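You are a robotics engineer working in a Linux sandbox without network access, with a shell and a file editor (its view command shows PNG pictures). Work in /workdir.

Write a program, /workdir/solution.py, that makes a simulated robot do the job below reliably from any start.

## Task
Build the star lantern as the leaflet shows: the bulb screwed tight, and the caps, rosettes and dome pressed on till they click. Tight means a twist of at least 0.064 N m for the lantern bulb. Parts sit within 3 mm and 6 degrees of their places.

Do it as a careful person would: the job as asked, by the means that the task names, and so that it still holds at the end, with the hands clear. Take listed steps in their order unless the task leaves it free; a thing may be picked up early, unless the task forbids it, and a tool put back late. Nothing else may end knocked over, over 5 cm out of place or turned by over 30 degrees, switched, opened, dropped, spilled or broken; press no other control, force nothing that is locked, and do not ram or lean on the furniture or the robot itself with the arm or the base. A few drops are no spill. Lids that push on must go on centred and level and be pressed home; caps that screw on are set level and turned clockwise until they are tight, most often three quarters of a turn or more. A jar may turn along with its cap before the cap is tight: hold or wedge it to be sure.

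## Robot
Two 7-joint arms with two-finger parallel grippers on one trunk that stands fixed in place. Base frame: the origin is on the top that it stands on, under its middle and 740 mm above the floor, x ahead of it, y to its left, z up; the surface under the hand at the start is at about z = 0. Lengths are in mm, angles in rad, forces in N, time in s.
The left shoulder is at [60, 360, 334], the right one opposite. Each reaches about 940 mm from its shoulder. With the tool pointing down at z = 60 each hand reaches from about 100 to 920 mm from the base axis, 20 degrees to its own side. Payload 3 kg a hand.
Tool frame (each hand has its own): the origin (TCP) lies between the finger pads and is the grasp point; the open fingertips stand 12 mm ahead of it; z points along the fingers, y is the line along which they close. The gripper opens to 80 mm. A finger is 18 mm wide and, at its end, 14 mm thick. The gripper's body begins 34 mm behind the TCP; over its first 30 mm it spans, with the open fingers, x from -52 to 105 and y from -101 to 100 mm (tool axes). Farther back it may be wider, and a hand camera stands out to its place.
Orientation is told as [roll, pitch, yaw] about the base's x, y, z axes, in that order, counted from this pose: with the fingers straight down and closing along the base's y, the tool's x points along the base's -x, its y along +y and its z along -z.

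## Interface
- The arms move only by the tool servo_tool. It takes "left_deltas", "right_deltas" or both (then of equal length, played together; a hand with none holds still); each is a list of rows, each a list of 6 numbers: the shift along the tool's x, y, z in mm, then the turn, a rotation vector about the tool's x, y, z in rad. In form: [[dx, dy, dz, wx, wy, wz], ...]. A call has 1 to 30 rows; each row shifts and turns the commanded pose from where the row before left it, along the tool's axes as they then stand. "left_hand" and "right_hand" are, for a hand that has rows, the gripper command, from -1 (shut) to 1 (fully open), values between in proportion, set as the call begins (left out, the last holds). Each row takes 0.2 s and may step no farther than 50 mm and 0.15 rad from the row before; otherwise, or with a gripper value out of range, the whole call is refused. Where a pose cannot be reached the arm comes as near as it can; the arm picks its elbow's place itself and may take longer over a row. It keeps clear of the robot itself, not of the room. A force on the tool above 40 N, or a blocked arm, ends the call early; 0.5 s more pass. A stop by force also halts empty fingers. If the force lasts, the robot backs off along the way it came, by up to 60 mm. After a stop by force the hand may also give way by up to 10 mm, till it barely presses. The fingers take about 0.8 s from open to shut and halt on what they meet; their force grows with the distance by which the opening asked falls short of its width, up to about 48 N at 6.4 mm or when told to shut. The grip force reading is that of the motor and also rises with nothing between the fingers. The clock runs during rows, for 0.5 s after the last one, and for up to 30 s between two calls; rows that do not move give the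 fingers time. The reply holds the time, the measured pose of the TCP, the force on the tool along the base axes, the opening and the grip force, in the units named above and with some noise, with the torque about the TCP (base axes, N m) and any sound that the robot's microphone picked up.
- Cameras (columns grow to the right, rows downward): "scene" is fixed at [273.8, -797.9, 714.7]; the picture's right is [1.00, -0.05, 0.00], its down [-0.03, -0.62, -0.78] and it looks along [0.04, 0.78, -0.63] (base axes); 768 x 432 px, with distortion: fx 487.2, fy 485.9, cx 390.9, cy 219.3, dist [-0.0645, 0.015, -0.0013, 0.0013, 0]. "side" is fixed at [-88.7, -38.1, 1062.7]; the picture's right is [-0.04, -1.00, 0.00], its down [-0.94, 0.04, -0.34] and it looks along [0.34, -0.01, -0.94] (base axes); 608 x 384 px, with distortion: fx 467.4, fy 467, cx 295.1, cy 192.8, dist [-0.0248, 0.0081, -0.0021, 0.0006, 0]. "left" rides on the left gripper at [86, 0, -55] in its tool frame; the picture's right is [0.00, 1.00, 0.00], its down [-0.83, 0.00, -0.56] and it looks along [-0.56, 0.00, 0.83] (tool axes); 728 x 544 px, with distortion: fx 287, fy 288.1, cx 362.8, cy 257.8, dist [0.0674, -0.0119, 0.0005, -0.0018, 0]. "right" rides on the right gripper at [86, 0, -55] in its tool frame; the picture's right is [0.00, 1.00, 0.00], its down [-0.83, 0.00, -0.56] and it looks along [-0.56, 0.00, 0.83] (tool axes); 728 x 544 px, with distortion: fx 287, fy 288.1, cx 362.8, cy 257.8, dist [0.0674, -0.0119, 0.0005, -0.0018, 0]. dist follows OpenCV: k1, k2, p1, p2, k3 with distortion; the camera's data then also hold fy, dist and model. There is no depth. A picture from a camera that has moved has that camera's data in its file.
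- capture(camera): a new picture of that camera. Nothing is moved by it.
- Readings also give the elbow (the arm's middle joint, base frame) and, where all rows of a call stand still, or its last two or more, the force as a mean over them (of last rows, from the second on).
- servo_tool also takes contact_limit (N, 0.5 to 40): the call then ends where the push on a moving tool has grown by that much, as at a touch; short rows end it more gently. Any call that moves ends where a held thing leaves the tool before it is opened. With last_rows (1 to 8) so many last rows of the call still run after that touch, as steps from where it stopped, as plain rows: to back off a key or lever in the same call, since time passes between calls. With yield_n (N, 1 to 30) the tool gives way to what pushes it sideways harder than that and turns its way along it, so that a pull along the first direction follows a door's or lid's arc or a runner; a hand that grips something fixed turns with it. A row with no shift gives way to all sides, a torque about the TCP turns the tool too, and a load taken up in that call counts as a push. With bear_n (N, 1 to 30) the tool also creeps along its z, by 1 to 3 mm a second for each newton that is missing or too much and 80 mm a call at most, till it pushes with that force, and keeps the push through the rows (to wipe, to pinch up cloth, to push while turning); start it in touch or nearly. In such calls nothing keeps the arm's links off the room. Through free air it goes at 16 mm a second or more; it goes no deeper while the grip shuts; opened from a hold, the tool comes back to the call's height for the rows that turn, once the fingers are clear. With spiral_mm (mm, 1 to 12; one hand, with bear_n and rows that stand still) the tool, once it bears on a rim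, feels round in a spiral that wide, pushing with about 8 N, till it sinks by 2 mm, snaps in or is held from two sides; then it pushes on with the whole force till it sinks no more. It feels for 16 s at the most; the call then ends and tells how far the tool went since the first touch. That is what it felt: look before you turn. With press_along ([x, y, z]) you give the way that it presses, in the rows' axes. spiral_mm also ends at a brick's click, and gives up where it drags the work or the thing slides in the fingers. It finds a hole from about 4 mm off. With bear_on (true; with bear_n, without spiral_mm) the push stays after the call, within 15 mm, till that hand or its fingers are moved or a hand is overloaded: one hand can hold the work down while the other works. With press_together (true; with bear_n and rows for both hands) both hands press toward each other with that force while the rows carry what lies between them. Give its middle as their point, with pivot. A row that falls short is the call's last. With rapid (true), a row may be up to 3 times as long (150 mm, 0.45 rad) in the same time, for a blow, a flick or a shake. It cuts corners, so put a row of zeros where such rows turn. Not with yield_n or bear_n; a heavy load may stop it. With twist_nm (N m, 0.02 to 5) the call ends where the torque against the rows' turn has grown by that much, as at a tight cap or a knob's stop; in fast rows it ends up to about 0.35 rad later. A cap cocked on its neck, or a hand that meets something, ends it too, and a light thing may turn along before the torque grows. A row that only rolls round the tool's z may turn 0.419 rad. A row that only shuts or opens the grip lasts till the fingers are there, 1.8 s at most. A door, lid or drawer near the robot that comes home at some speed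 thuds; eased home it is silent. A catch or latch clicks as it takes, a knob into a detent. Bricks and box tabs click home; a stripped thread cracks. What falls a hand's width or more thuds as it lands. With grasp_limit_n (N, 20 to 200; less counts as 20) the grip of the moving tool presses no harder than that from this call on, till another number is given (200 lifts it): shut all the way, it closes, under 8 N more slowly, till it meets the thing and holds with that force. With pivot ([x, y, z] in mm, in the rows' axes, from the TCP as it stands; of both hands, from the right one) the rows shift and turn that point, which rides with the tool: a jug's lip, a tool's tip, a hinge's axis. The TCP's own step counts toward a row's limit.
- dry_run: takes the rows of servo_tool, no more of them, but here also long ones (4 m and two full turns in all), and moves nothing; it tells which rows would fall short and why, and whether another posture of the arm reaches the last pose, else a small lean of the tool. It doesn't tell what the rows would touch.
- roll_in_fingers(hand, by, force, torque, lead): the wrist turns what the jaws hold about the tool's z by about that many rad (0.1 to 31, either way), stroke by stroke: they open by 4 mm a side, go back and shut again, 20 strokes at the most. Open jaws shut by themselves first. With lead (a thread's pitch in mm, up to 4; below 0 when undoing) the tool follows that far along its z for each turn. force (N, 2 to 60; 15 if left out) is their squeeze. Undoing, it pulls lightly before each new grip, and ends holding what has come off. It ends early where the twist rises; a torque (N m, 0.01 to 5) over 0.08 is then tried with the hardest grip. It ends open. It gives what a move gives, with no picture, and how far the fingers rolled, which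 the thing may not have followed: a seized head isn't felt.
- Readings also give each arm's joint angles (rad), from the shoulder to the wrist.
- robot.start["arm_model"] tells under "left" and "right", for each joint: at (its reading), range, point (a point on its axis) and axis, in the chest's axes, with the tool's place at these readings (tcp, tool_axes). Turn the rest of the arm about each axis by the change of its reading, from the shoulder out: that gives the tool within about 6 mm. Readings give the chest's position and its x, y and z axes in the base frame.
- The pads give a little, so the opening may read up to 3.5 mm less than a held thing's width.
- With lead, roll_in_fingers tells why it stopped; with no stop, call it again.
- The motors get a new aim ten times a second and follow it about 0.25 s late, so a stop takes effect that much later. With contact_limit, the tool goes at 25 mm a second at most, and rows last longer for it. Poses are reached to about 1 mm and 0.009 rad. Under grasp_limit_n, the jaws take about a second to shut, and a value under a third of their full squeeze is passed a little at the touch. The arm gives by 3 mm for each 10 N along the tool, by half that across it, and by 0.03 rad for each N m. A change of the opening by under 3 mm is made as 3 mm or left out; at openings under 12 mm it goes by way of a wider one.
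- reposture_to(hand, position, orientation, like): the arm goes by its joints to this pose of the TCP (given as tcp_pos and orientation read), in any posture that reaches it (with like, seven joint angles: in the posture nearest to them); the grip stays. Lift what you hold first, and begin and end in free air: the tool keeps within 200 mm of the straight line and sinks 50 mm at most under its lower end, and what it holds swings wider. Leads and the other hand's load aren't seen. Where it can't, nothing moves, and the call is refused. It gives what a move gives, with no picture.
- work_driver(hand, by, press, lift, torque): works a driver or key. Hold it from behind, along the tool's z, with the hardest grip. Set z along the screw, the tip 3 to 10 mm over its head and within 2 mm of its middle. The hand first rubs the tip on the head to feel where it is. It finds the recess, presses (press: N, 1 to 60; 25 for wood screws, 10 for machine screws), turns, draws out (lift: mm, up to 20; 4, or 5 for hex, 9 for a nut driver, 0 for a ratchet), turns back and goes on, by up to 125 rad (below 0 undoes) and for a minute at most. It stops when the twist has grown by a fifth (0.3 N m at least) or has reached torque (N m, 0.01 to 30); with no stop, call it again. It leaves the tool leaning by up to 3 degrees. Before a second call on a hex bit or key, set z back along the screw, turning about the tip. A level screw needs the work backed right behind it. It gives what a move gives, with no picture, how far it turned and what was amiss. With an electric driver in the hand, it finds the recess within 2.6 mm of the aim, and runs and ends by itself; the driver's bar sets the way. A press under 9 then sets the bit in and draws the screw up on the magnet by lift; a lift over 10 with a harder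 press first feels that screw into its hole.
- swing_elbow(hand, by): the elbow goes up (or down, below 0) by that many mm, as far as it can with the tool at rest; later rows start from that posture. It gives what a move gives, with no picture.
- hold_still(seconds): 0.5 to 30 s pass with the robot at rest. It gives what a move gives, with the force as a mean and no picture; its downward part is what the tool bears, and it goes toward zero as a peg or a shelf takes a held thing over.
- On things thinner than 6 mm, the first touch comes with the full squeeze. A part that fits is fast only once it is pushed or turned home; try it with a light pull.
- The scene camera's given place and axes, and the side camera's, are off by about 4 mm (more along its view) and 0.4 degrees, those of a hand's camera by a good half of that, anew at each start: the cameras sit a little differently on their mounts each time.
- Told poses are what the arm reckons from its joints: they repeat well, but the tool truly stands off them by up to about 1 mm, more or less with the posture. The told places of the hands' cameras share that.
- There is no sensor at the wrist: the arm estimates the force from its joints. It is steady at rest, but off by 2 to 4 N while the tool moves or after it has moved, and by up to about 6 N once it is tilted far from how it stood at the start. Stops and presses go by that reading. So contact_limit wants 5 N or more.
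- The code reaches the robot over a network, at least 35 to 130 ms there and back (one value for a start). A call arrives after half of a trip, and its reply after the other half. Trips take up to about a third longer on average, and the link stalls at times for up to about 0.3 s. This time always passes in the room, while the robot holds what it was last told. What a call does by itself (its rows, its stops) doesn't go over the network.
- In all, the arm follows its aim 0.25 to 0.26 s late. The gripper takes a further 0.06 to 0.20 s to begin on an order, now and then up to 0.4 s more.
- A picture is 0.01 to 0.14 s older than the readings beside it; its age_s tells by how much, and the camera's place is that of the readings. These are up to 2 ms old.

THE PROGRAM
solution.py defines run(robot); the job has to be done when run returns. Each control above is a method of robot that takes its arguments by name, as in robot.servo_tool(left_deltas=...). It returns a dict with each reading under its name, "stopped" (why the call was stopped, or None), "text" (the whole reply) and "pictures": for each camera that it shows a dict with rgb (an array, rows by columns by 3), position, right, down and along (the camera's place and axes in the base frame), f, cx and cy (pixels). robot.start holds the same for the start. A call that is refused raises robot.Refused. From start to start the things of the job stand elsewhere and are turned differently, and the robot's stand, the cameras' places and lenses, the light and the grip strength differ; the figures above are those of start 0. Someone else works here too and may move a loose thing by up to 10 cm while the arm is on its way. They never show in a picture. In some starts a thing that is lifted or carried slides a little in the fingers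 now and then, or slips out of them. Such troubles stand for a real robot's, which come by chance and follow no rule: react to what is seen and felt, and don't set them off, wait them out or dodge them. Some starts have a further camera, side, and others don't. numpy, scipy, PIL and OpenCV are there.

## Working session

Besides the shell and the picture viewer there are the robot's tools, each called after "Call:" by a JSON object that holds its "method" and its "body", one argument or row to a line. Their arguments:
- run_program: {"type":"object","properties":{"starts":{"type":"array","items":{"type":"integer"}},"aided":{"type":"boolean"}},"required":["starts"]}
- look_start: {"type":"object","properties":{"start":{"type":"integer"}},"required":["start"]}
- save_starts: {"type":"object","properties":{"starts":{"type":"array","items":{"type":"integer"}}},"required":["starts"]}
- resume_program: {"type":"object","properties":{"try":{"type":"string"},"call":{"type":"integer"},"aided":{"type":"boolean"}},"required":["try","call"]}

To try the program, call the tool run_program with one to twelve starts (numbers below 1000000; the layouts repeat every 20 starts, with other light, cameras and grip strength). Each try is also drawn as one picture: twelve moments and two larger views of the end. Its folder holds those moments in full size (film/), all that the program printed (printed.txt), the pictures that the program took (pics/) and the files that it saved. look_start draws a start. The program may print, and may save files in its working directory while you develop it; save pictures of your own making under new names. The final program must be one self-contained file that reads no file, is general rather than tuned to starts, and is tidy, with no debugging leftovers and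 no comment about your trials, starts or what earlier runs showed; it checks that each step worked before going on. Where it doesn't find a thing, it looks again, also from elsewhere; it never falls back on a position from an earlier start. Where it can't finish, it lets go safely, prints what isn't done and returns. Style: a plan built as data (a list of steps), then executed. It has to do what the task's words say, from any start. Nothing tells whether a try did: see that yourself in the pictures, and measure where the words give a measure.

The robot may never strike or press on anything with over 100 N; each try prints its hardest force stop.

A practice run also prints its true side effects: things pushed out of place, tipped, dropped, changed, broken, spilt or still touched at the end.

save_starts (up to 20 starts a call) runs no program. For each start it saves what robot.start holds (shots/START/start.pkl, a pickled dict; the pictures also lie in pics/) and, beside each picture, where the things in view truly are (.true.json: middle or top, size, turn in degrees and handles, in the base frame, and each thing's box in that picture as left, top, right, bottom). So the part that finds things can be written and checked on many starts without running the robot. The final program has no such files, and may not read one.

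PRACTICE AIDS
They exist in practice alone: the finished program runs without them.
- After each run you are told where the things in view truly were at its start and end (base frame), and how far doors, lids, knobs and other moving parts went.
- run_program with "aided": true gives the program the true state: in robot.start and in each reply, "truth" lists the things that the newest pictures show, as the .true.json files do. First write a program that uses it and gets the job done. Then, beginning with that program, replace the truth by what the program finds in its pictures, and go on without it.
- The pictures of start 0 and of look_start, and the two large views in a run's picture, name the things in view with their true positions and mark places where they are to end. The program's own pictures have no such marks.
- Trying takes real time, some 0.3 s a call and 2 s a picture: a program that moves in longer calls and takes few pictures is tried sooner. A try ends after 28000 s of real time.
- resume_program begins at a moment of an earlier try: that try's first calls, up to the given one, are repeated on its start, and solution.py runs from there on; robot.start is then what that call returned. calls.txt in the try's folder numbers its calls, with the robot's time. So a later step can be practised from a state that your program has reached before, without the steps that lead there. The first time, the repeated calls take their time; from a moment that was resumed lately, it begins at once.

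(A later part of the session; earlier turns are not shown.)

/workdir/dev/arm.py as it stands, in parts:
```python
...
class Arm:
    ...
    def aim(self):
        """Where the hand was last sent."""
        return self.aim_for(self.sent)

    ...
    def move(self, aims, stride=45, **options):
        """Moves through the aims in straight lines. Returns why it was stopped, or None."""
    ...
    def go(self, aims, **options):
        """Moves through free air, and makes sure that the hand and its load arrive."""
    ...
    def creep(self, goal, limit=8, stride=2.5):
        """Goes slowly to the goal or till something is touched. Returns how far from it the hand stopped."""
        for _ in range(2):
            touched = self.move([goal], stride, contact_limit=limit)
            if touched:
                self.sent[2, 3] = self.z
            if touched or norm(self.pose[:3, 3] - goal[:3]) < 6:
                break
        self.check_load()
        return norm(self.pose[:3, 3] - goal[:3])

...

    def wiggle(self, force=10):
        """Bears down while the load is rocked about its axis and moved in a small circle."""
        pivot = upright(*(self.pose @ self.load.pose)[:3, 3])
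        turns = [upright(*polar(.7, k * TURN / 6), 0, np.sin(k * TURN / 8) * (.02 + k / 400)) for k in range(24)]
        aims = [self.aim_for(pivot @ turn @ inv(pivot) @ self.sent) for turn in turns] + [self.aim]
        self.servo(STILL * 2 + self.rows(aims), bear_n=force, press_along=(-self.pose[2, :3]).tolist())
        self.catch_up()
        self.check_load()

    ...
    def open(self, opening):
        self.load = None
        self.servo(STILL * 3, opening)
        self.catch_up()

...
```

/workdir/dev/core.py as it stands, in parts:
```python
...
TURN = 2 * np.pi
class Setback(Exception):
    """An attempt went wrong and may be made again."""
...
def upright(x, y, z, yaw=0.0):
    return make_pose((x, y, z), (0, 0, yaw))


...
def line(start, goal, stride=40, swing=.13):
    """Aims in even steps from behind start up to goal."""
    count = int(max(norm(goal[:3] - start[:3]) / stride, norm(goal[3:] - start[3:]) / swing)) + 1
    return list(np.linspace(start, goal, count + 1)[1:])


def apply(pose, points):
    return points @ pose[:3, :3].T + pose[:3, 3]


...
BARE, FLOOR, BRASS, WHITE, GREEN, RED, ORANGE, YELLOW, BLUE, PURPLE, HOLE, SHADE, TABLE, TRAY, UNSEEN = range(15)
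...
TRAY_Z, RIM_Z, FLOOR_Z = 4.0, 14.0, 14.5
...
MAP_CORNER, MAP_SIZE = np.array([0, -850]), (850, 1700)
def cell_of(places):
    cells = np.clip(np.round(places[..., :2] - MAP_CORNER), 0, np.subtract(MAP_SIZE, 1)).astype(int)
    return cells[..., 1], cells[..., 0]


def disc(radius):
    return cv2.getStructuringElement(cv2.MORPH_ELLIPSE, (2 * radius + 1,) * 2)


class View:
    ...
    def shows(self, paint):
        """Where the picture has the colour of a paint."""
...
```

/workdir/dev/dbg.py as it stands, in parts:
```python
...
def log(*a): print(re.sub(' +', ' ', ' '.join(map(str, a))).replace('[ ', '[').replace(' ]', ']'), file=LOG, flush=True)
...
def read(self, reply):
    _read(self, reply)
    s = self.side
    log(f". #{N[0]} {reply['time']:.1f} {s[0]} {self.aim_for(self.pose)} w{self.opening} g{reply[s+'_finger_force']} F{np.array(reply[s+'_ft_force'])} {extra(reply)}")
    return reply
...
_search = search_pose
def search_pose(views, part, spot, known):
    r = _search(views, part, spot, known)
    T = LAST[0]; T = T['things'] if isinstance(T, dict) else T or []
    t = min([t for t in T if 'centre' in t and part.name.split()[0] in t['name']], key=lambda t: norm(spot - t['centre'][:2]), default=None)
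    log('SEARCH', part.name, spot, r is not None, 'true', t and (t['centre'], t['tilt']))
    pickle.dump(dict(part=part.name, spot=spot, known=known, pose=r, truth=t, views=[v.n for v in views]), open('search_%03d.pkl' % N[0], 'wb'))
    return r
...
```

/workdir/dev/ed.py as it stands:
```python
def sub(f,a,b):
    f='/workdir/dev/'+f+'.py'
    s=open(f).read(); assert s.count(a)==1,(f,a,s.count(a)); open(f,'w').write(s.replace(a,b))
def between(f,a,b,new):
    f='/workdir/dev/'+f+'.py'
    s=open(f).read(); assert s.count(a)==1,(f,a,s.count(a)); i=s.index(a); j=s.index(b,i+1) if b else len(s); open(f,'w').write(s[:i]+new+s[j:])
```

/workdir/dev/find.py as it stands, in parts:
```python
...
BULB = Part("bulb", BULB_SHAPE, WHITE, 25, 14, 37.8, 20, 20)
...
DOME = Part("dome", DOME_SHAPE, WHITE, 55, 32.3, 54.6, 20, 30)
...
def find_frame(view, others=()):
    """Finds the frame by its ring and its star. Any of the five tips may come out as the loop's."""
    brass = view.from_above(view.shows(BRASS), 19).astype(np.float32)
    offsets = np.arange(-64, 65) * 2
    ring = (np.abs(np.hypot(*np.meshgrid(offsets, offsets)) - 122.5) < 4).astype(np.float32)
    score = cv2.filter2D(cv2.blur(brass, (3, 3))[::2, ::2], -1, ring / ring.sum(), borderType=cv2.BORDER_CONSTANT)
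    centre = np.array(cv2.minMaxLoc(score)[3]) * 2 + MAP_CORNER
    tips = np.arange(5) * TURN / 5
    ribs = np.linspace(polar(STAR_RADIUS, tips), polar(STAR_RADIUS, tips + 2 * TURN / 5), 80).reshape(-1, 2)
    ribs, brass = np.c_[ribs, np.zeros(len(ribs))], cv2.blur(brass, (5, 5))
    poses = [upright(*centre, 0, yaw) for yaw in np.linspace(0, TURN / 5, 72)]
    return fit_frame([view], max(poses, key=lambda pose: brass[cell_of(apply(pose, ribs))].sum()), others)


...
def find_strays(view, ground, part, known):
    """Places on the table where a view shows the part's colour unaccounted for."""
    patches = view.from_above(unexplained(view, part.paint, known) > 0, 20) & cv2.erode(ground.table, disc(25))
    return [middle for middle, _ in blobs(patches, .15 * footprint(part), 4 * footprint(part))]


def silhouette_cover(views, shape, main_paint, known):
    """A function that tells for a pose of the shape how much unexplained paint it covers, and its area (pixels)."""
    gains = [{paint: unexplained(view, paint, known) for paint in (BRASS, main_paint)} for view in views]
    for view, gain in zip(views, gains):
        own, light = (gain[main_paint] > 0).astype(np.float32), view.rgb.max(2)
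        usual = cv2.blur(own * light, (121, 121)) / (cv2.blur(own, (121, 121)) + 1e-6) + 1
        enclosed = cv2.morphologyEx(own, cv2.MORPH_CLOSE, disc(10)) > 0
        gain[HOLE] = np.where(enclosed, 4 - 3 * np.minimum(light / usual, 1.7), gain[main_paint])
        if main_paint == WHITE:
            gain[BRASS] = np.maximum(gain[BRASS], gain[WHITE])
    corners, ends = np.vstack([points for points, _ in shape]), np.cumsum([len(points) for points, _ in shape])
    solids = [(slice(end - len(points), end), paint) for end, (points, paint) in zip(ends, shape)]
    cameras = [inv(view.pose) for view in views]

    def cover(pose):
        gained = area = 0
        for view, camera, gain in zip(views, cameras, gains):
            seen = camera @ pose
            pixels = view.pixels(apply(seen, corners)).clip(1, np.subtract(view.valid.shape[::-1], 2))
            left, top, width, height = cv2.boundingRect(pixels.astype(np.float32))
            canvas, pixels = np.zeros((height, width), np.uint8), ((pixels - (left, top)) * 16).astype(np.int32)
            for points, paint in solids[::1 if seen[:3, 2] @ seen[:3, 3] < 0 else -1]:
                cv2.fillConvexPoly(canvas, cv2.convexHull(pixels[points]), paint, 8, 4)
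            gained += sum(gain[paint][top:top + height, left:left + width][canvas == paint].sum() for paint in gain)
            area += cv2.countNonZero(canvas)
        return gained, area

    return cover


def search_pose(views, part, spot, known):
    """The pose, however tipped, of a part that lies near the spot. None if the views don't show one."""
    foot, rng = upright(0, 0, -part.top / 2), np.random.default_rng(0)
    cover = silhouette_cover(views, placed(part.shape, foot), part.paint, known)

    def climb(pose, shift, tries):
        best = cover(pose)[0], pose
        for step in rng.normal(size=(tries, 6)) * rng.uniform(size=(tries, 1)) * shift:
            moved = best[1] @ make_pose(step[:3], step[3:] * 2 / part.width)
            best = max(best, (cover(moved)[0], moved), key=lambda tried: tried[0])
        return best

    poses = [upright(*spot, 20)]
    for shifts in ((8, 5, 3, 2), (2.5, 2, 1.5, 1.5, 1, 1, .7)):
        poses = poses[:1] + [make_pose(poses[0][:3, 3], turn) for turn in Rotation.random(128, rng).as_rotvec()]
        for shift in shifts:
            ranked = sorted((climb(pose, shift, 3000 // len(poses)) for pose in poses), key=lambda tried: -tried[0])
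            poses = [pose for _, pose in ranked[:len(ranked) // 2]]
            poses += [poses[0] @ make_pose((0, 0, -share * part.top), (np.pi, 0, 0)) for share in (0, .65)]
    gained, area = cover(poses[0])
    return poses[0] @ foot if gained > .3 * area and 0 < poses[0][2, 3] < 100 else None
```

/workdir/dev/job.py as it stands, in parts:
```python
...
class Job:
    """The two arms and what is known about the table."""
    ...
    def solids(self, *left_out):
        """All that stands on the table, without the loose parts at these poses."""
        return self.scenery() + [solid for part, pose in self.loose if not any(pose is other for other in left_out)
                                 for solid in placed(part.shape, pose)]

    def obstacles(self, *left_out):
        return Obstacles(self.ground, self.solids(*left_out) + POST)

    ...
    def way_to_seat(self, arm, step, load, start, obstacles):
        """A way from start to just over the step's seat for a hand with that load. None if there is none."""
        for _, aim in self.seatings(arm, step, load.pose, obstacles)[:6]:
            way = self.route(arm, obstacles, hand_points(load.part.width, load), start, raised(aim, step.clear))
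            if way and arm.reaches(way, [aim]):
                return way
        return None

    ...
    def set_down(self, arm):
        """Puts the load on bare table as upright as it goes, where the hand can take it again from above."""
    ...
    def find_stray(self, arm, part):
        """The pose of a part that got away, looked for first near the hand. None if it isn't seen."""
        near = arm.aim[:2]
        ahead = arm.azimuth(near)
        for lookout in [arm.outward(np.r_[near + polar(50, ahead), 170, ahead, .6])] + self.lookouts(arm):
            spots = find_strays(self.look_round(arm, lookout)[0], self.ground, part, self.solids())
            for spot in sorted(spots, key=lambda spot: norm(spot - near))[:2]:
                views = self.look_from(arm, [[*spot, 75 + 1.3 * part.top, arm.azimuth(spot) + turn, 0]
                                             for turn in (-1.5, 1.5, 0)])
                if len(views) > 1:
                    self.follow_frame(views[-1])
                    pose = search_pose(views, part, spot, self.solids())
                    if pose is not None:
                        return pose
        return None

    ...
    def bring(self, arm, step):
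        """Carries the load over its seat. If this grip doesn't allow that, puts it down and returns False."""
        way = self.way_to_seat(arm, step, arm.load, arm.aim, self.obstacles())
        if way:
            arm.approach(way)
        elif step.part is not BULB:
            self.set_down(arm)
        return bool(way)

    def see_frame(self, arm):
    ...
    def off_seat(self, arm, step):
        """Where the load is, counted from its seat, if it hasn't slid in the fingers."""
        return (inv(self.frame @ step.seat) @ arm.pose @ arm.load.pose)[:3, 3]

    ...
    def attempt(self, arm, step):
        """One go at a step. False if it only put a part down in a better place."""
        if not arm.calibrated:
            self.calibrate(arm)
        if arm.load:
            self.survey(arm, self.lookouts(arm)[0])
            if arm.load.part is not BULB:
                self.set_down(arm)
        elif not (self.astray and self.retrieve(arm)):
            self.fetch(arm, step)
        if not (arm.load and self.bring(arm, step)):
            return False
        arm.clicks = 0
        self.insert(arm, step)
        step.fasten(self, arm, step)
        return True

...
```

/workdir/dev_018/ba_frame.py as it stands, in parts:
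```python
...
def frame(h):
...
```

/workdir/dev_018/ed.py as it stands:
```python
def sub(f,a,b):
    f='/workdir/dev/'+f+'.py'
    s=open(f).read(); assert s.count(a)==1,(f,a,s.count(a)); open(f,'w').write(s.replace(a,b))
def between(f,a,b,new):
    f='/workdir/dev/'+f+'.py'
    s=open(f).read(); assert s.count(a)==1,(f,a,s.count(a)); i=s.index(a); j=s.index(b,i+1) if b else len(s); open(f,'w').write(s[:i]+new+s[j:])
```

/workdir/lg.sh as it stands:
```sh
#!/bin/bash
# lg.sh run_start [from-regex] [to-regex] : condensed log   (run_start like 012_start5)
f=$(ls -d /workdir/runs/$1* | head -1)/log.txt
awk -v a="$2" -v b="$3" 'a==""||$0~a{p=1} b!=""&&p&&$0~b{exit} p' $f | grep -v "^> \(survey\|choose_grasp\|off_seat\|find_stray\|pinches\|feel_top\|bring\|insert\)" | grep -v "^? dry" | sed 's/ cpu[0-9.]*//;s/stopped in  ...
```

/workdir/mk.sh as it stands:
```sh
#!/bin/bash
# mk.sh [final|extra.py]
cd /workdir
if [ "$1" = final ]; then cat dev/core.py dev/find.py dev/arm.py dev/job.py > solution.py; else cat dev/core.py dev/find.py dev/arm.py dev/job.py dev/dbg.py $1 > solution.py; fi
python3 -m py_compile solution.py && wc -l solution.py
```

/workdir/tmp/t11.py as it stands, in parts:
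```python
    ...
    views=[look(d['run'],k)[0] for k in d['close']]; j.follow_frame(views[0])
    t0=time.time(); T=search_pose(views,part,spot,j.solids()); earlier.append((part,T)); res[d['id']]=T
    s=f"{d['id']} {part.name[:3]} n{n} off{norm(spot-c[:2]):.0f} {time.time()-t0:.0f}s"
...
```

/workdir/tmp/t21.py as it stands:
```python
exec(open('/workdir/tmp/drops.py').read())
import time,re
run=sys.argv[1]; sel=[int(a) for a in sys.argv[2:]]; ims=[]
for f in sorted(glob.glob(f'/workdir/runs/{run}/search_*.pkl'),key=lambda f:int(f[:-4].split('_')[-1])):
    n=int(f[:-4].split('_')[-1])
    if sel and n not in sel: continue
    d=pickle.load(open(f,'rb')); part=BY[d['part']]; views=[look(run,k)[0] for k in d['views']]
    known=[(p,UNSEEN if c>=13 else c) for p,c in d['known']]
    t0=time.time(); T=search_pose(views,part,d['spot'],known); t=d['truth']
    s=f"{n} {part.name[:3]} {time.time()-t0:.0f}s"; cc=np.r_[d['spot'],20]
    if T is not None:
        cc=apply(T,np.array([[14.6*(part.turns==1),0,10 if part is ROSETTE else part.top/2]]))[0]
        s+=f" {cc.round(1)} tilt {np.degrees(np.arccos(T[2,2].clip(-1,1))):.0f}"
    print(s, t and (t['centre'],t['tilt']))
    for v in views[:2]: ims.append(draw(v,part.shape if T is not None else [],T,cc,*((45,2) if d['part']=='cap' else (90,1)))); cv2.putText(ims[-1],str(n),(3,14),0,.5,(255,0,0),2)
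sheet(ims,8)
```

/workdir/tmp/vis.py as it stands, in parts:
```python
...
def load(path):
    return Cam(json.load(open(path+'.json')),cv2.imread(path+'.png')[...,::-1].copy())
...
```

View /workdir/tmp/v.png

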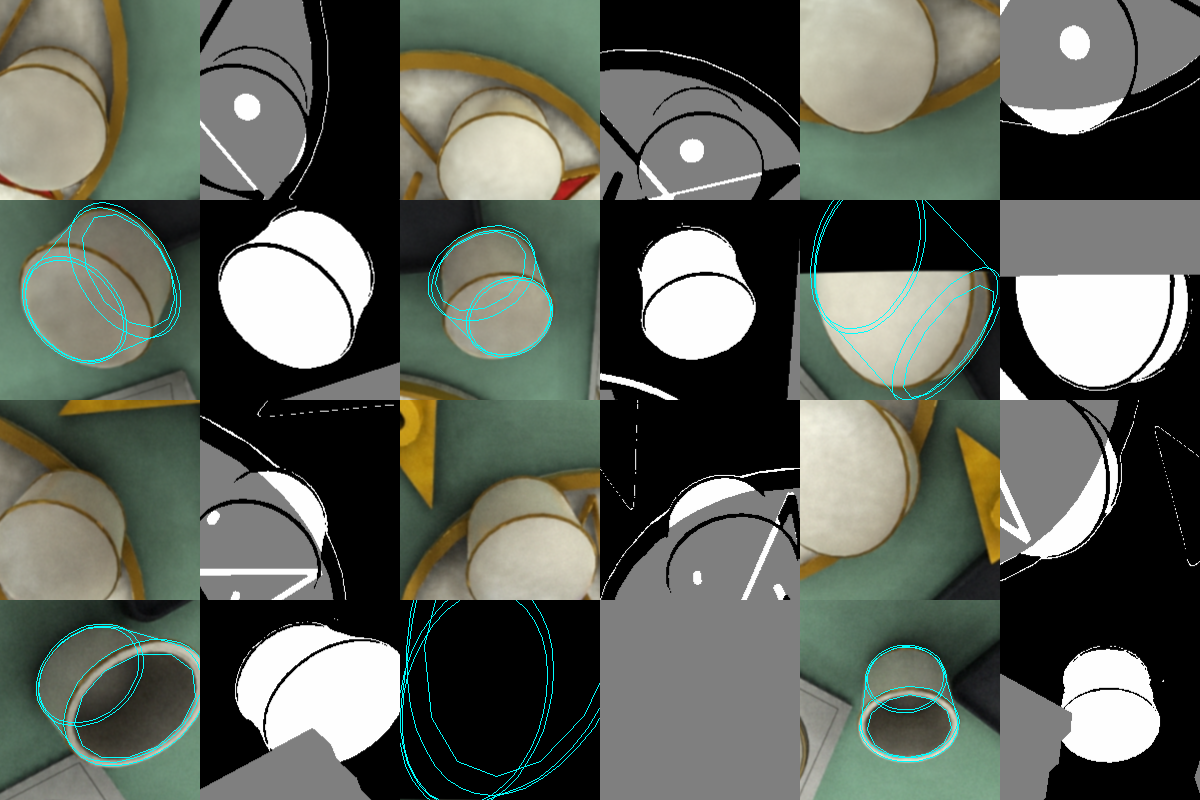

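```bash
cd /workdir && python3 - <<'P'
exec(open('/workdir/dev/ed.py').read())
c='core'; f='find'; j='job'; a='arm'
sub(f,"""        own, light = (gain[main_paint] > 0).astype(np.float32), view.rgb.max(2)
        usual = cv2.blur(own * light, (121, 121)) / (cv2.blur(own, (121, 121)) + 1e-6) + 1
        enclosed = cv2.morphologyEx(own, cv2.MORPH_CLOSE, disc(10)) > 0
        gain[HOLE] = np.where(enclosed, 4 - 3 * np.minimum(light / usual, 1.7), gain[main_paint])
        if main_paint == WHITE:
            gain[BRASS] = np.maximum(gain[BRASS], gain[WHITE])
""","""        own, light = (gain[main_paint] > 0).astype(np.float32), view.rgb.max(2)
        dark = light < (.42 * cv2.dilate(own * light, np.ones((81, 81))) if main_paint == WHITE else 36)
        gain[HOLE] = np.where(dark & (cv2.morphologyEx(own, cv2.MORPH_CLOSE, disc(10)) > 0), 3, gain[main_paint])
        if main_paint == WHITE:
            gain[BRASS] = np.where(view.shows(RING) & (gain[WHITE] < 0), 3, gain[WHITE])
""".replace("view.shows(RING)","view.shows(BRASS)"))
sub(f,"def silhouette_cover(views, shape, main_paint, known):","def silhouette_cover(views, shape, main_paint, known, floor):")
sub(f,"""        return gained, area
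""","""        places = apply(pose, corners)
        sunk = (floor[cell_of(places)] - places[:, 2]).max()
        return gained - .03 * area * max(sunk - .5, 0), area
""")
sub(f,"def search_pose(views, part, spot, known):","def search_pose(views, part, spot, known, floor):")
sub(f,"part.paint, known)\n\n    def climb","part.paint, known, floor)\n\n    def climb")
sub(f,"poses = [upright(*spot, 20)]","poses = [upright(*spot, floor[cell_of(spot)] + .6 * part.top)]")
sub(j,"pose = search_pose(views, part, spot, self.solids())","pose = search_pose(views, part, spot, self.solids(), self.floor())")
sub(j,"""    def obstacles(self, *left_out):""",'''    def floor(self):
        """A map of the heights that nothing loose can lie under."""
        heights = cv2.erode(np.minimum(self.ground.heights, TRAY_Z), disc(5))
        return cv2.circle(heights, tuple(map(int, self.frame[:2, 3] - MAP_CORNER)), 120, FLOOR_Z, -1)

    def obstacles(self, *left_out):''')
P
sed -i 's/spot,j.solids()); earlier/spot,j.solids(),j.floor()); earlier/' tmp/t11.py
sed -i "s/T=search_pose(views,part,d\['spot'\],known)/T=search_pose(views,part,d['spot'],known,d.get('floor',np.zeros((1700,850))))/" tmp/t21.py
sed -i "s/def search_pose(views, part, spot, known):/def search_pose(views, part, spot, known, floor):/; s/r = _search(views, part, spot, known)/r = _search(views, part, spot, known, floor)/; s/known=known, pose=r/known=known, floor=floor.astype(np.float16), pose=r/" dev/dbg.py
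(python3 tmp/t21.py 020_start25 522 533 649 ; cp tmp/v.png tmp/v1.png) & python3 tmp/t11.py > tmp/t11.out; wait; cat tmp/t11.out
```

```text
522 dom 11s [480.8 156.1  28.3] tilt 179 None
533 dom 11s [480.9 156.3  28.5] tilt 179 None
649 dom 11s [502.9 240.   28.5] tilt 179 None
0.0 cap n1 off3 5s e[-0.3 -0.7 -0.2] tilt 90/90
0.1 cap n1 off2 4s e[-0.2 0.4 0. ] tilt 89/90
0.2 cap n1 off3 5s e[-0.3 -0.6 -0.8] tilt 1/0
0.3 cap n1 off1 5s e[-0.6 -0.4 -0.1] tilt 3/0
0.4 ros n1 off8 9s e[ 0. 0.3 -0.1] tilt 5/3
0.5 ros n1 off12 9s e[-1. 0.9 -0.8] tilt 4/11
0.6 ros n1 off1 9s e[ 0.2 0.3 -0.6] tilt 154/153
0.7 dom n1 off28 14s
15.0 pur n1 off5 7s e[ 0. -0.2 -4.5] tilt 110/116
15.2 yel n1 off9 8s e[-1. -0.3 -1.8] tilt 10/11
15.3 dom n1 off38 14s e[-16.3 -31.6 9.1] tilt 16/None
15.4 cap n1 off2 5s e[-0.5 0.1 0. ] tilt 111/115
15.5 cap n1 off2 5s e[-0.1 0.9 -0.5] tilt 4/0
15.6 cap n1 off3 6s e[-0.9 1.2 4.1] tilt 135/90
17.0 pur n1 off2 8s e[ 1.1 -0.3 -0.9] tilt 114/119
17.2 yel n1 off17 8s e[ 1.1 -0.1 0.9] tilt 14/13
17.3 dom n1 off5 14s e[ -4. -18.4 21. ] tilt 173/None
17.4 cap n1 off2 5s e[-0. 0.2 0.3] tilt 87/90
17.5 cap n2 off5 5s e[ 0.4 -0.8 -0.4] tilt 88/90
17.6 cap n1 off1 5s e[-0.3 -0.2 0.2] tilt 87/92
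18.0 cap n1 off3 5s e[-1.4 -0.4 -1.8] tilt 71/53
18.1 cap n1 off1 5s e[-0.4 0. 0. ] tilt 91/90
18.2 cap n2nd 1 off9 5s e[-0.4 0.1 -0.9] tilt 4/0
18.3 cap n1 off2 5s e[-0.2 0.5 -0.6] tilt 2/0
18.4 ros n1 off2 10s e[-0.9 1.1 -0.4] tilt 153/152
18.5 ros n1 off4 10s e[-1.1 0.2 -2.2] tilt 41/41
18.6 ros n1 off1 10s e[-0.9 -0.2 -0.6] tilt 92/90
19.0 pur n1 off7 8s e[-0.5 -0. -0.5] tilt 137/140
19.1 ora n1 off14 8s e[-0.5 0.4 -0.1] tilt 5/6
19.2 yel n1 off12 8s e[-0.3 0. 0.3] tilt 32/31
19.4 cap n1 off4 6s e[ 0.7 0.9 -0.3] tilt 175/180
19.5 cap n1 off8 6s e[-0.1 0.2 0.8] tilt 93/90
19.6 cap n1 off2 6s e[-0.1 1.2 -0. ] tilt 3/0
4.0 cap n1 off3 6s e[-0.2 1.4 0.7] tilt 105/90
4.1 cap n1 off1 6s e[0. 0.1 0.2] tilt 147/138
4.2 cap n1 off3 6s e[-0. 1. 0.4] tilt 96/90
4.3 cap n1 off3 6s e[-0.1 0.5 0.2] tilt 5/0
4.5 ros n2 off21 11s e[-0.1 0.1 -1.8] tilt 36/34
4.6 ros n2 off2 10s e[-0.4 -0.2 1. ] tilt 3/0
4.7 dom n1 off90 12s e[67.5 58.6 4.5] tilt 176/None
```

```bash
cd /workdir && python3 - <<'P'
exec(open('/workdir/dev/ed.py').read())
c='core'; f='find'; j='job'; a='arm'
sub(f,"np.where(view.shows(BRASS) & (gain[WHITE] < 0), 3, gain[WHITE])","np.where(gain[BRASS] > 0, 3, gain[WHITE])")
sub(a,"def wiggle(self, force=10):","def wiggle(self, swing, force=10):")
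sub(a,"np.sin(k * TURN / 8) * (.02 + k / 400))","swing * np.sin(k * TURN / 8) * (k + 8) / 32)")
sub(j,"""        for _ in range(2):
            if self.off_seat(arm, step)[2] > 2.5:
                arm.wiggle()
""","""        for swing in (.08, .18):
            if self.off_seat(arm, step)[2] > 2.5:
                arm.wiggle(swing)
""")
sub(j,"""            if arm.load.part is not BULB:
                self.set_down(arm)
        elif""","""            if step.part is not BULB:
                self.set_down(arm)
                self.astray = step.part
        elif""")
P
cat > dev/x7.py <<'P'


import os
S = int(os.getcwd().split('start')[-1]); rng = np.random.default_rng(S)
ATTEMPTS = 30
DROPS = {}
_bring = Job.bring
def bring(self, arm, step):
    if step.name not in DROPS:
        DROPS[step.name] = 0 if step.part is BULB else DOME_DROPS if step.part is DOME else int(rng.uniform() < P_DROP)
    way = DROPS[step.name] and self.way_to_seat(arm, step, arm.load, arm.aim, self.obstacles())
    if not way: return _bring(self, arm, step)
    DROPS[step.name] -= 1
    fine = [aim for a, b in zip(way, way[1:-1]) for aim in line(a, b, 10)]
    r = np.array([norm(aim[:2] - self.frame[:2, 3]) for aim in fine])
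    ok = np.flatnonzero(r < (140 if rng.uniform() < (.75 if step.part is DOME else .3) else 999))
    at = fine[int(rng.choice(ok))] if len(ok) else fine[-1]
    j = max(1, int(np.argmin([norm(at - aim) for aim in way[:-1]])) - 1)
    arm.go(way[:j]); part, arm.load = arm.load.part, None
    arm.move(way[j:min(j + 2, len(way) - 1)] or [arm.aim], opening=part.width + 12)
    log('DROP', step.name, at[:3], 'r%.0f' % norm(at[:2] - self.frame[:2, 3]))
    raise Setback('injected drop r%.0f' % norm(at[:2] - self.frame[:2, 3]))
Job.bring = bring
_find_stray = Job.find_stray
MISSES = [0]
def find_stray(self, arm, part):
    r = _find_stray(self, arm, part)
    MISSES[0] = MISSES[0] + 1 if r is None else 0
    if MISSES[0] >= 2: raise SystemExit('two misses')
    return r
Job.find_stray = find_stray
P_DROP, DOME_DROPS = .25, 4
P
./mk.sh dev/x7.py
```

```text
1506 solution.py
```

Call:
{"method": "run_program", "body": {
  "starts": [21,22,23,24],
  "aided": true
}}

```text
start 21: the program ran to its end; ended at 3174 s after 1549 calls; force stops 0; side effects: none; picture: runs/021_start21/film.png
truly, at the start (base frame, mm): lantern frame middle [331.0, -36.0, 22.0], turned -89.0 degrees; red star point middle [403.0, 227.0, 14.0], turned -91.0 degrees; yellow star point middle [253.0, 369.0, 14.0], turned -109.0 degrees; blue star point middle [422.0, 330.0, 14.0], turned -96.0 degrees; orange star point middle [242.0, 260.0, 14.0], turned -87.0 degrees; purple star point middle [337.0, 352.0, 14.0], turned -106.0 degrees; brass cap middle [277.0, -254.0, 13.0], turned -85.0 degrees; brass cap middle [230.0, -294.0, 13.0], turned -85.0 degrees; brass cap middle [281.0, -329.0, 13.0], turned -85.0 degrees; brass cap middle [238.0, -373.0, 13.0], turned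 -85.0 degrees; brass cap middle [291.0, -404.0, 13.0], turned -85.0 degrees; green rosette middle [411.0, -245.0, 14.0], turned -85.0 degrees; green rosette middle [420.0, -314.0, 14.0], turned -68.0 degrees; green rosette middle [342.0, -253.0, 14.0], turned -51.0 degrees; green rosette middle [346.0, -323.0, 14.0], turned -34.0 degrees; green rosette middle [355.0, -393.0, 14.0], turned -17.0 degrees
truly, at the end (base frame, mm): lantern frame middle [328.0, -33.0, 22.0], turned -86.0 degrees; red star point middle [391.0, -29.0, 24.0], turned 3.0 degrees; yellow star point middle [338.0, 37.0, 24.0], turned 76.0 degrees; blue star point middle [259.0, 5.0, 24.0], turned 148.0 degrees; orange star point middle [264.0, -80.0, 24.0], turned -141.0 degrees; purple star point middle [346.0, -101.0, 24.0], turned -68.0 degrees; brass cap middle [341.0, -87.0, 43.0], turned -62.0 degrees; brass cap middle [270.0, -2.0, 43.0], turned -112.0 degrees; brass cap middle [334.0, 23.0, 43.0], turned -30.0 degrees; brass cap middle [275.0, -70.0, 43.0], turned -43.0 degrees; brass cap middle [377.0, -29.0, 43.0], turned -26.0 degrees; green rosette middle [385.0, 22.0, 24.0], turned -51.0 degrees; green rosette middle [288.0, 47.0, 24.0], turned -51.0 degrees; green rosette middle [233.0, -38.0, 24.0], turned -14.0 degrees; green rosette middle [392.0, -79.0, 24.0], turned 21.0 degrees; green rosette middle [298.0, -116.0, 24.0], turned 22.0 degrees
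orange point: injected drop r105
cap 1: injected drop r58
cap 2: the cap 2 missed its seat
cap 3: injected drop r118
cap 3: there is no room to put the cap down
cap 4: injected drop r58
rosette 1: injected drop r81
dome: injected drop r0
dome: injected drop r24
dome: the left hand didn't get where it was sent
Not done: dome

start 22: the program ran to its end; ended at 1486 s after 880 calls; force stops 1, the hardest at 40 N; side effects: none; picture: runs/021_start22/film.png
truly, at the start (base frame, mm): lantern frame middle [341.0, 32.0, 22.0], turned -99.0 degrees; red star point middle [389.0, 271.0, 14.0], turned -82.0 degrees; yellow star point middle [219.0, 388.0, 14.0], turned -100.0 degrees; blue star point middle [392.0, 376.0, 14.0], turned -87.0 degrees; orange star point middle [225.0, 278.0, 14.0], turned -78.0 degrees; purple star point middle [305.0, 385.0, 14.0], turned -97.0 degrees; brass cap middle [253.0, -185.0, 13.0], turned -86.0 degrees; brass cap middle [205.0, -223.0, 13.0], turned -86.0 degrees; brass cap middle [255.0, -260.0, 13.0], turned -86.0 degrees; brass cap middle [210.0, -303.0, 13.0], turned -86.0 degrees; brass cap middle [262.0, -335.0, 13.0], turned -86.0 degrees; green rosette middle [388.0, -180.0, 14.0], turned -86.0 degrees; green rosette middle [394.0, -249.0, 14.0], turned -69.0 degrees; green rosette middle [318.0, -186.0, 14.0], turned -52.0 degrees; green rosette middle [320.0, -256.0, 14.0], turned -35.0 degrees; green rosette middle [327.0, -326.0, 14.0], turned -18.0 degrees
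truly, at the end (base frame, mm): lantern frame middle [339.0, 30.0, 22.0], turned -99.0 degrees; red star point middle [404.0, 20.0, 24.0], turned -8.0 degrees; yellow star point middle [364.0, 96.0, 24.0], turned 64.0 degrees; blue star point middle [279.0, 82.0, 24.0], turned 136.0 degrees; orange star point middle [267.0, -3.0, 24.0], turned -153.0 degrees; purple star point middle [343.0, -40.0, 24.0], turned -81.0 degrees; brass cap middle [388.0, 22.0, 43.0], turned -80.0 degrees; brass cap middle [280.0, 5.0, 43.0], turned -40.0 degrees; brass cap middle [357.0, 83.0, 43.0], turned -87.0 degrees; brass cap middle [340.0, -26.0, 43.0], turned 59.0 degrees; brass cap middle [290.0, 72.0, 43.0], turned -15.0 degrees; green rosette middle [408.0, 71.0, 24.0], turned -27.0 degrees; green rosette middle [147.0, 106.0, 21.0], turned 169.0 degrees; green rosette middle [318.0, -186.0, 14.0], turned -52.0 degrees; green rosette middle [320.0, -256.0, 14.0], turned -35.0 degrees; green rosette middle [327.0, -326.0, 14.0], turned -18.0 degrees
blue point: injected drop r110
yellow point: the yellow point rests on the ribs
cap 2: injected drop r61
cap 2: there is no room to put the cap down
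cap 4: injected drop r73
cap 4: there is no room to put the cap down
cap 5: injected drop r245
rosette 2: injected drop r64
rosette 2: the right hand didn't get where it was sent
rosette 2: the right hand didn't get where it was sent
rosette 2: the right hand didn't get where it was sent
rosette 2: the right hand didn't get where it was sent
rosette 2: the right hand didn't get where it was sent
rosette 2: the right hand didn't get where it was sent
rosette 2: the right hand didn't get where it was sent
rosette 2: the right hand didn't get where it was sent
rosette 2: the right hand didn't get where it was sent
rosette 2: the right hand didn't get where it was sent
rosette 2: the right hand didn't get where it was sent
rosette 2: the right hand didn't get where it was sent
rosette 2: the right hand didn't get where it was sent
rosette 2: the right hand didn't get where it was sent
rosette 2: the right hand didn't get where it was sent
rosette 2: the right hand didn't get where it was sent
rosette 2: the right hand didn't get where it was sent
rosette 2: the right hand didn't get where it was sent
rosette 2: the right hand didn't get where it was sent
rosette 2: the right hand didn't get where it was sent
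rosette 2: the right hand didn't get where it was sent
rosette 2: the right hand didn't get where it was sent
rosette 2: the right hand didn't get where it was sent
rosette 2: the right hand didn't get where it was sent
rosette 2: the right hand didn't get where it was sent
rosette 2: the right hand didn't get where it was sent
rosette 2: the right hand didn't get where it was sent
rosette 2: the right hand didn't get where it was sent
Not done: rosette 2, rosette 3, rosette 4, rosette 5, dome

start 23: the program ran to its end; ended at 2641 s after 1298 calls; force stops 0; side effects: none; picture: runs/021_start23/film.png
truly, at the start (base frame, mm): lantern frame middle [311.0, -2.0, 22.0], turned -95.0 degrees; red star point middle [382.0, 236.0, 14.0], turned -89.0 degrees; yellow star point middle [226.0, 371.0, 14.0], turned -107.0 degrees; blue star point middle [397.0, 340.0, 14.0], turned -94.0 degrees; orange star point middle [220.0, 261.0, 14.0], turned -85.0 degrees; purple star point middle [311.0, 358.0, 14.0], turned -104.0 degrees; brass cap middle [240.0, -252.0, 13.0], turned -74.0 degrees; brass cap middle [202.0, -299.0, 13.0], turned -74.0 degrees; brass cap middle [258.0, -325.0, 13.0], turned -74.0 degrees; brass cap middle [223.0, -377.0, 13.0], turned -74.0 degrees; brass cap middle [281.0, -397.0, 13.0], turned -74.0 degrees; green rosette middle [371.0, -219.0, 14.0], turned -74.0 degrees; green rosette middle [392.0, -286.0, 14.0], turned -57.0 degrees; green rosette middle [304.0, -240.0, 14.0], turned -40.0 degrees; green rosette middle [321.0, -308.0, 14.0], turned -23.0 degrees; green rosette middle [342.0, -375.0, 14.0], turned -6.0 degrees
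truly, at the end (base frame, mm): lantern frame middle [310.0, -2.0, 22.0], turned -95.0 degrees; red star point middle [374.0, -8.0, 24.0], turned -5.0 degrees; yellow star point middle [330.0, 65.0, 24.0], turned 66.0 degrees; blue star point middle [248.0, 46.0, 24.0], turned 139.0 degrees; orange star point middle [239.0, -39.0, 24.0], turned -149.0 degrees; purple star point middle [317.0, -71.0, 24.0], turned -77.0 degrees; brass cap middle [324.0, 52.0, 43.0], turned -51.0 degrees; brass cap middle [315.0, -58.0, 43.0], turned -47.0 degrees; brass cap middle [258.0, 37.0, 43.0], turned -9.0 degrees; brass cap middle [252.0, -31.0, 43.0], turned -35.0 degrees; brass cap middle [359.0, -6.0, 43.0], turned -15.0 degrees; green rosette middle [375.0, 43.0, 24.0], turned -23.0 degrees; green rosette middle [283.0, 83.0, 24.0], turned -60.0 degrees; green rosette middle [268.0, -80.0, 24.0], turned -131.0 degrees; green rosette middle [366.0, -58.0, 24.0], turned 13.0 degrees; green rosette middle [216.0, 7.0, 24.0], turned 121.0 degrees
purple point: injected drop r121
purple point: there is no room to put the purple point down
yellow point: injected drop r82
cap 5: injected drop r249
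dome: injected drop r95
dome: there is no room to put the dome down
dome: the left hand didn't get where it was sent
Not done: dome

start 24: the program ran to its end; ended at 1249 s after 753 calls; force stops 0; side effects: none; picture: runs/021_start24/film.png
truly, at the start (base frame, mm): lantern frame middle [293.0, -8.0, 22.0], turned -175.0 degrees; red star point middle [404.0, 254.0, 14.0], turned -84.0 degrees; yellow star point middle [238.0, 376.0, 14.0], turned -102.0 degrees; blue star point middle [411.0, 359.0, 14.0], turned -89.0 degrees; orange star point middle [241.0, 266.0, 14.0], turned -80.0 degrees; purple star point middle [324.0, 370.0, 14.0], turned -99.0 degrees; brass cap middle [285.0, -235.0, 13.0], turned -90.0 degrees; brass cap middle [235.0, -270.0, 13.0], turned -90.0 degrees; brass cap middle [282.0, -310.0, 13.0], turned -90.0 degrees; brass cap middle [235.0, -350.0, 13.0], turned -90.0 degrees; brass cap middle [285.0, -385.0, 13.0], turned -90.0 degrees; green rosette middle [420.0, -238.0, 14.0], turned -90.0 degrees; green rosette middle [422.0, -308.0, 14.0], turned -73.0 degrees; green rosette middle [350.0, -240.0, 14.0], turned -56.0 degrees; green rosette middle [348.0, -310.0, 14.0], turned -39.0 degrees; green rosette middle [350.0, -380.0, 14.0], turned -22.0 degrees
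truly, at the end (base frame, mm): lantern frame middle [293.0, -10.0, 22.0], turned -175.0 degrees; red star point middle [299.0, -74.0, 24.0], turned -85.0 degrees; yellow star point middle [362.0, -19.0, 24.0], turned -13.0 degrees; blue star point middle [329.0, 60.0, 24.0], turned 59.0 degrees; orange star point middle [245.0, 52.0, 24.0], turned 131.0 degrees; purple star point middle [226.0, -30.0, 24.0], turned -158.0 degrees; brass cap middle [297.0, -59.0, 43.0], turned -75.0 degrees; brass cap middle [254.0, 42.0, 43.0], turned -51.0 degrees; brass cap middle [349.0, -15.0, 43.0], turned -50.0 degrees; brass cap middle [239.0, -24.0, 43.0], turned -61.0 degrees; brass cap middle [322.0, 48.0, 43.0], turned -28.0 degrees; green rosette middle [349.0, -67.0, 24.0], turned 5.0 degrees; green rosette middle [371.0, 32.0, 24.0], turned -67.0 degrees; green rosette middle [285.0, 84.0, 24.0], turned -103.0 degrees; green rosette middle [208.0, 18.0, 24.0], turned 40.0 degrees; green rosette middle [248.0, -75.0, 24.0], turned -67.0 degrees
cap 3: injected drop r178
rosette 2: injected drop r91
rosette 2: the right hand didn't get where it was sent
rosette 4: injected drop r266
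rosette 5: injected drop r255
dome: injected drop r16
dome: the left hand didn't get where it was sent
dome: the left hand didn't get where it was sent
dome: the left hand didn't get where it was sent
dome: the left hand didn't get where it was sent
dome: the left hand didn't get where it was sent
dome: the left hand didn't get where it was sent
dome: the left hand didn't get where it was sent
dome: the left hand didn't get where it was sent
dome: the left hand didn't get where it was sent
dome: the left hand didn't get where it was sent
dome: the left hand didn't get where it was sent
dome: the left hand didn't get where it was sent
dome: the left hand didn't get where it was sent
dome: the left hand didn't get where it was sent
dome: the left hand didn't get where it was sent
dome: the left hand didn't get where it was sent
dome: the left hand didn't get where it was sent
dome: the left hand didn't get where it was sent
dome: the left hand didn't get where it was sent
dome: the left hand didn't get where it was sent
dome: the left hand didn't get where it was sent
dome: the left hand didn't get where it was sent
dome: the left hand didn't get where it was sent
dome: the left hand didn't get where it was sent
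dome: the left hand didn't get where it was sent
dome: the left hand didn't get where it was sent
dome: the left hand didn't get where it was sent
dome: the left hand didn't get where it was sent
the left hand didn't get where it was sent
the left hand didn't get where it was sent
Not done: dome
```

```bash
cd /workdir; ./lg.sh 021_start22 "DROP rosette 2" | grep -v fit_frame | cut -c1-260 | head -32; echo; ./lg.sh 021_start24 "DROP dome" | grep -v fit_frame | cut -c1-260 | head -24
```

```text
DROP rosette 2 [347.37 -29.99 82.72] r64
. #769 1336.2 r [347.8 -30. 82.7 0.12 -0.] w62.9 g0.2 F[2. 1. 2.] 
. #770 1338.2 r [347.7 -30.4 142.4 0.12 -0.] w62.9 g0.1 F[0.9 1.8 0.7] 
. #771 1341.2 r [380. 8. 170.5 0.85 0.6] w80.0 g0.0 F[2.5 3.2 3.2] 
. #774 1345.6 r [372.1 -116.9 100.9 -0.84 0.] w80.0 g0.0 F[1.8 2.9 2.1] 
. #777 1351.8 r [372.4 -116.9 101.2 2.16 0.] w80.0 g0.1 F[1.7 1.6 1.8] 
. #780 1355.6 r [372.5 -117.2 101.3 0.66 0.] w80.0 g0.1 F[1.6 2.5 1.3] 
SEARCH rosette [372.38 -117.13] True true ([373.0, -120.0, 15.0], 153)
< find_stray [372.47 -120.53 15.34] tilt 151
> rescue rosette
< pinches 537 5.2 [372.07 -115.63 25.88 1.65 -0.42] w41; 5.2 [372.23 -117.65 20.6 1.65 -0.42] w41;
. #783 1370.2 r [373.2 -128.5 76.6 1.65 -0.42] w48.1 g0.0 F[0.2 2.6 1.3] 
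. #784 1371.9 r [373. -128.3 54.2 1.65 -0.42] w48.1 g0.0 F[0.3 2.1 2.] 
. #785 1375.2 r [372. -115.3 26.4 1.65 -0.42] w48.1 g0.1 F[0.3 1.7 1.6] 
. #786 1377.6 r [372. -115.4 26.4 1.65 -0.42] w39.1 g24.4 F[0.3 1.8 1.7] 
. #787 1378.8 r [372.2 -115.2 43.1 1.65 -0.42] w39.1 g24.7 F[0.7 1.1 -0.8] 
> set_down
. #789 1383.5 r [149.1 119.3 88.2 1.39 0.76] w39.1 g24.9 F[5.2 2.2 2.8] 
. #790 1386.2 r [150.3 119.8 41.1 1.39 0.77] w39.1 g24.2 F[4.1 5.3 5.] 
. #791 1389.6 r [149.8 120.1 20.1 1.39 0.77] w39.1 g24.2 F[4.7 4.4 4.7] TOUCH
. #792 1391.0 r [149.8 120.1 20.1 1.39 0.77] w52.2 g0.0 F[4.9 4.1 4.3] 
. #793 1392.2 r [149.9 120.2 39.4 1.39 0.77] w52.2 g0.1 F[3.8 4.4 3.5] 
. #794 1393.6 r [151.8 131.8 99.1 1.39 0.73] w80.0 g0.1 F[3.5 4. 3.2] right hand out of reach, approached as far as the arm can: row 2 (row 2: the arm would meet the other arm; short by 10.0 mm and 0.017 rad)
! SETBACK find_stray the right hand didn't get where it was sent
. #795 1394.8 r [152. 131.7 98.8 1.39 0.73] w80.0 g0.0 F[3.9 4.4 3.2] 
. #796 1395.6 r [152.5 131.9 107.9 1.38 0.73] w80.0 g0.1 F[4.2 5.6 3.6] right hand out of reach, approached as far as the arm can: row 1 (row 1: the arm would meet the other arm; short by 6.0 mm and 0.0 rad)
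. #797 1396.6 r [152.3 131.9 107.9 1.39 0.73] w80.0 g0.1 F[4.2 5.5 3.6] right hand out of reach, approached as far as the arm can: row 2 (row 2: the arm would meet the other arm; short by 40.0 mm and 0.07 rad)
! SETBACK find_stray the right hand didn't get where it was sent
. #798 1397.8 r [152.2 131.9 107.9 1.39 0.73] w80.0 g0.1 F[4.1 5.5 3.6] 
. #799 1398.6 r [152.2 131.9 107.9 1.39 0.73] w80.0 g0.1 F[4.2 5.5 3.6] right hand out of reach, approached as far as the arm can: row 1 (row 1: the arm would meet the other arm; short by 10.0 mm and 0.0 rad)
. #800 1399.6 r [152.2 131.9 107.9 1.39 0.73] w80.0 g0.2 F[4.2 5.5 3.7] right hand out of reach, approached as far as the arm can: row 2 (row 2: the arm would meet the other arm; short by 40.0 mm and 0.07 rad)
! SETBACK find_stray the right hand didn't get where it was sent

DROP dome [300.5 10.26 107.26] r16
. #643 1102.5 l [309.7 22.2 107.4 -1.37 0.21] w77.5 g0.1 F[0.1 0. 0.4] 
. #644 1104.5 l [310.2 22.4 167.6 -1.37 0.21] w77.5 g0.1 F[1.8 -1.2 0.6] 
. #645 1106.8 l [339.9 -17.4 170.1 -0.93 0.6] w77.5 g0.1 F[1.7 -2.6 1.] 
. #648 1110.8 l [402.7 129.3 145.8 -2.09 -0.] w77.5 g0.1 F[0.3 0. 0.] 
. #651 1117.0 l [403.1 129.6 146.1 0.91 -0.] w77.5 g0.0 F[1.8 -0.8 1.2] 
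. #654 1120.9 l [402.6 129.7 146.1 -0.59 -0.] w77.5 g0.0 F[0.8 -0.2 -0.1] 
SEARCH dome [402.92 129.37] True true None
< find_stray [395.57 119.71 26.75] tilt 180
> rescue dome
< pinches 4154 6.1 [396.15 119.16 51.15 -0.75 -0.42] w55; 6.1 [397.05 118.33 48.41 -0.75 -0.42] w55;
. #657 1138.4 l [386.8 128.7 79.3 -0.75 -0.42] w62.5 g0.1 F[0.2 1.6 0.9] 
. #658 1139.4 l [386.4 127.5 79.1 -0.75 -0.42] w62.5 g0.1 F[-0.1 1.6 0.2] 
. #659 1142.8 l [395.7 119.1 51.3 -0.75 -0.42] w62.5 g0.0 F[0.9 1.8 0.6] 
. #660 1145.5 l [395.7 119.2 51.3 -0.75 -0.42] w54.9 g22.6 F[1. 1.9 0.7] 
. #661 1146.9 l [395.6 119.2 79.7 -0.75 -0.42] w54.9 g22.4 F[0.3 1.4 -1.9] 
> set_down
. #663 1151.2 l [129.9 -120.2 113.2 -1.42 0.77] w54.9 g22.8 F[1.9 -2. 1.7] 
. #664 1154.0 l [130.1 -119.8 61.8 -1.42 0.77] w54.9 g22.4 F[2.1 -1.5 2.1] 
. #665 1157.4 l [130.4 -120. 38.6 -1.42 0.77] w54.9 g23.1 F[2.2 -2.2 5.] 
. #666 1159.0 l [130.6 -120.1 37.7 -1.42 0.77] w65.9 g0.0 F[0.9 -2. 2.3] 
. #667 1160.7 l [130.3 -120.4 68.3 -1.42 0.77] w65.9 g0.1 F[1. -2.5 1.9] 
. #668 1161.7 l [130.9 -127.4 91.4 -1.42 0.75] w80.0 g0.0 F[2.3 -1.6 2.7] left hand out of reach, approached as far as the arm can: row 2 (row 2: the arm would meet the other arm; short by 19.0 mm and 0.035 rad)
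! SETBACK find_stray the left hand didn't get where it was sent
```

```bash
cd /workdir && for s in 21 23 24; do echo == $s; ./lg.sh 021_start$s | grep -v fit_frame | grep -m1 -B5 "hand didn't get" | cut -c1-250; done; echo == 22; ./lg.sh 021_start22 | grep -v fit_frame | grep -m1 -B12 -A6 "above 40\|40 N\|overload" | cut -c1-250
```

```text
== 21
. #977 1815.0 l [249.8 169.6 53.2 -0.83 0.77] w55.4 g23.5 F[0.7 -0.3 -0.8] 
. #978 1816.4 l [249.7 169.7 81.3 -0.83 0.77] w55.4 g24.0 F[1.1 0.9 -3.9] 
> set_down
. #980 1819.6 l [359.3 108.7 113.4 -0.7 -0.42] w55.4 g23.8 F[0.5 1.1 -2.2] 
. #981 1822.6 l [325.2 136.7 75.7 -0.7 -0.42] w55.4 g24.0 F[2.9 -1.8 -0.1] left hand out of reach, approached as far as the arm can: row 7 (row 7: joint 4, 6 at its end (1 is at the shoulder); short by 7.0 mm and 0.0 rad)
! SETBACK set_down the left hand didn't get where it was sent
== 23
. #1002 1947.8 l [298.9 491.6 82.9 0.52 0.77] w54.6 g22.3 F[1. 0.1 -0.7] 
> set_down
. #1004 1951.0 l [422.8 503.1 114.1 0.38 -0.42] w54.6 g22.2 F[2. -0.1 1.1] 
. #1005 1954.4 l [391.8 489.9 63.8 0.37 -0.41] w54.6 g22.1 F[1.2 -1.3 2.1] 
. #1006 1955.2 l [391.7 490. 63.7 0.37 -0.41] w54.6 g21.9 F[1.2 -1.2 2.] left hand out of reach, approached as far as the arm can: row 1 (row 1: joint 4, 6 at its end (1 is at the shoulder); short by 4.0 mm and 0.017 rad)
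! SETBACK set_down the left hand didn't get where it was sent
== 24
. #452 790.1 r [200.5 160.7 43.9 1.3 0.77] w40.3 g21.6 F[-1.6 -0.5 0.7] 
. #453 793.5 r [200.7 160.8 21.7 1.3 0.77] w40.5 g21.9 F[-1.9 0.1 0.2] TOUCH
. #454 794.9 r [200.7 160.8 21.8 1.3 0.77] w50.4 g0.1 F[-1.7 0. 0.1] 
. #455 796.1 r [200.5 160.8 41.3 1.3 0.77] w50.4 g0.1 F[-1.6 0.9 -1.7] 
. #456 797.7 r [202.3 166.5 87.5 1.3 0.76] w80.0 g0.2 F[-2.4 -0.6 -1.2] right hand out of reach, approached as far as the arm can: row 2 (row 2: the arm would meet the other arm; short by 23.0 mm and 0.035 rad)
! SETBACK find_stray the right hand didn't get where it was sent
== 22
. #638 1118.3 r [261.9 -214.7 79.8 0.83 0.63] w38.9 g0.0 F[2.3 2.4 2.2] 
. #639 1120.4 r [262.2 -214.5 140.5 0.83 0.63] w38.9 g0.1 F[2.1 4.2 0.8] 
. #640 1122.4 r [303.2 -185.5 170.4 0.62 0.6] w80.0 g0.0 F[2.2 3.8 1.3] 
. #643 1127.1 r [354.9 -239.1 97. -1.11 0.] w80.0 g0.1 F[1.6 2.2 1.2] 
. #646 1133.4 r [354.6 -239.3 96.6 1.89 0.] w80.0 g0.0 F[2.8 1.3 2.4] 
. #649 1137.2 r [355.1 -239.4 97.2 0.39 0.] w80.0 g0.0 F[2.4 1.6 1.] 
SEARCH cap [290.15 -265.66] True true ([289.0, -268.0, 12.0], 90)
< find_stray [290.39 -267.93 12.91] tilt 101
> rescue cap
< pinches 315 5.1 [286.58 -271.23 17.01 0.5 0.26] w20; 5.3 [291.32 -268.76 18.77 0.23 0.26] w21;
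. #652 1147.2 r [305.9 -262.3 76.3 0.5 0.26] w27.3 g0.1 F[1.9 3.3 1.9] 
. #653 1149.5 r [292.4 -268.5 40.5 0.5 0.26] w27.3 g0.1 F[1.6 2.7 2.3] 
. #654 1152.2 r [286.9 -270.8 18.4 0.5 0.26] w27.3 g0.2 F[1.7 2.4 2.2] the force on the tool passed its limit at 40 N (the readings are from after the stop); the commanded pose is now the measured one
. #655 1154.6 r [286.9 -270.8 18.3 0.5 0.26] w19.1 g24.8 F[1.6 2.4 2.3] 
. #656 1155.8 r [287. -270.7 37.8 0.5 0.26] w19.1 g25.5 F[2.4 3. 0.7] 
> set_down
. #658 1159.0 r [360.3 -439.6 77.1 -0.26 0.77] w19.1 g25.1 F[-0.9 4.4 -0.1] 
. #659 1161.4 r [359.6 -439.9 35. -0.26 0.77] w19.1 g25.1 F[0.1 3.9 1.7] 
. #660 1164.2 r [359.6 -440. 17.9 -0.26 0.77] w19.1 g24.6 F[1. 4.5 0.6] TOUCH
```

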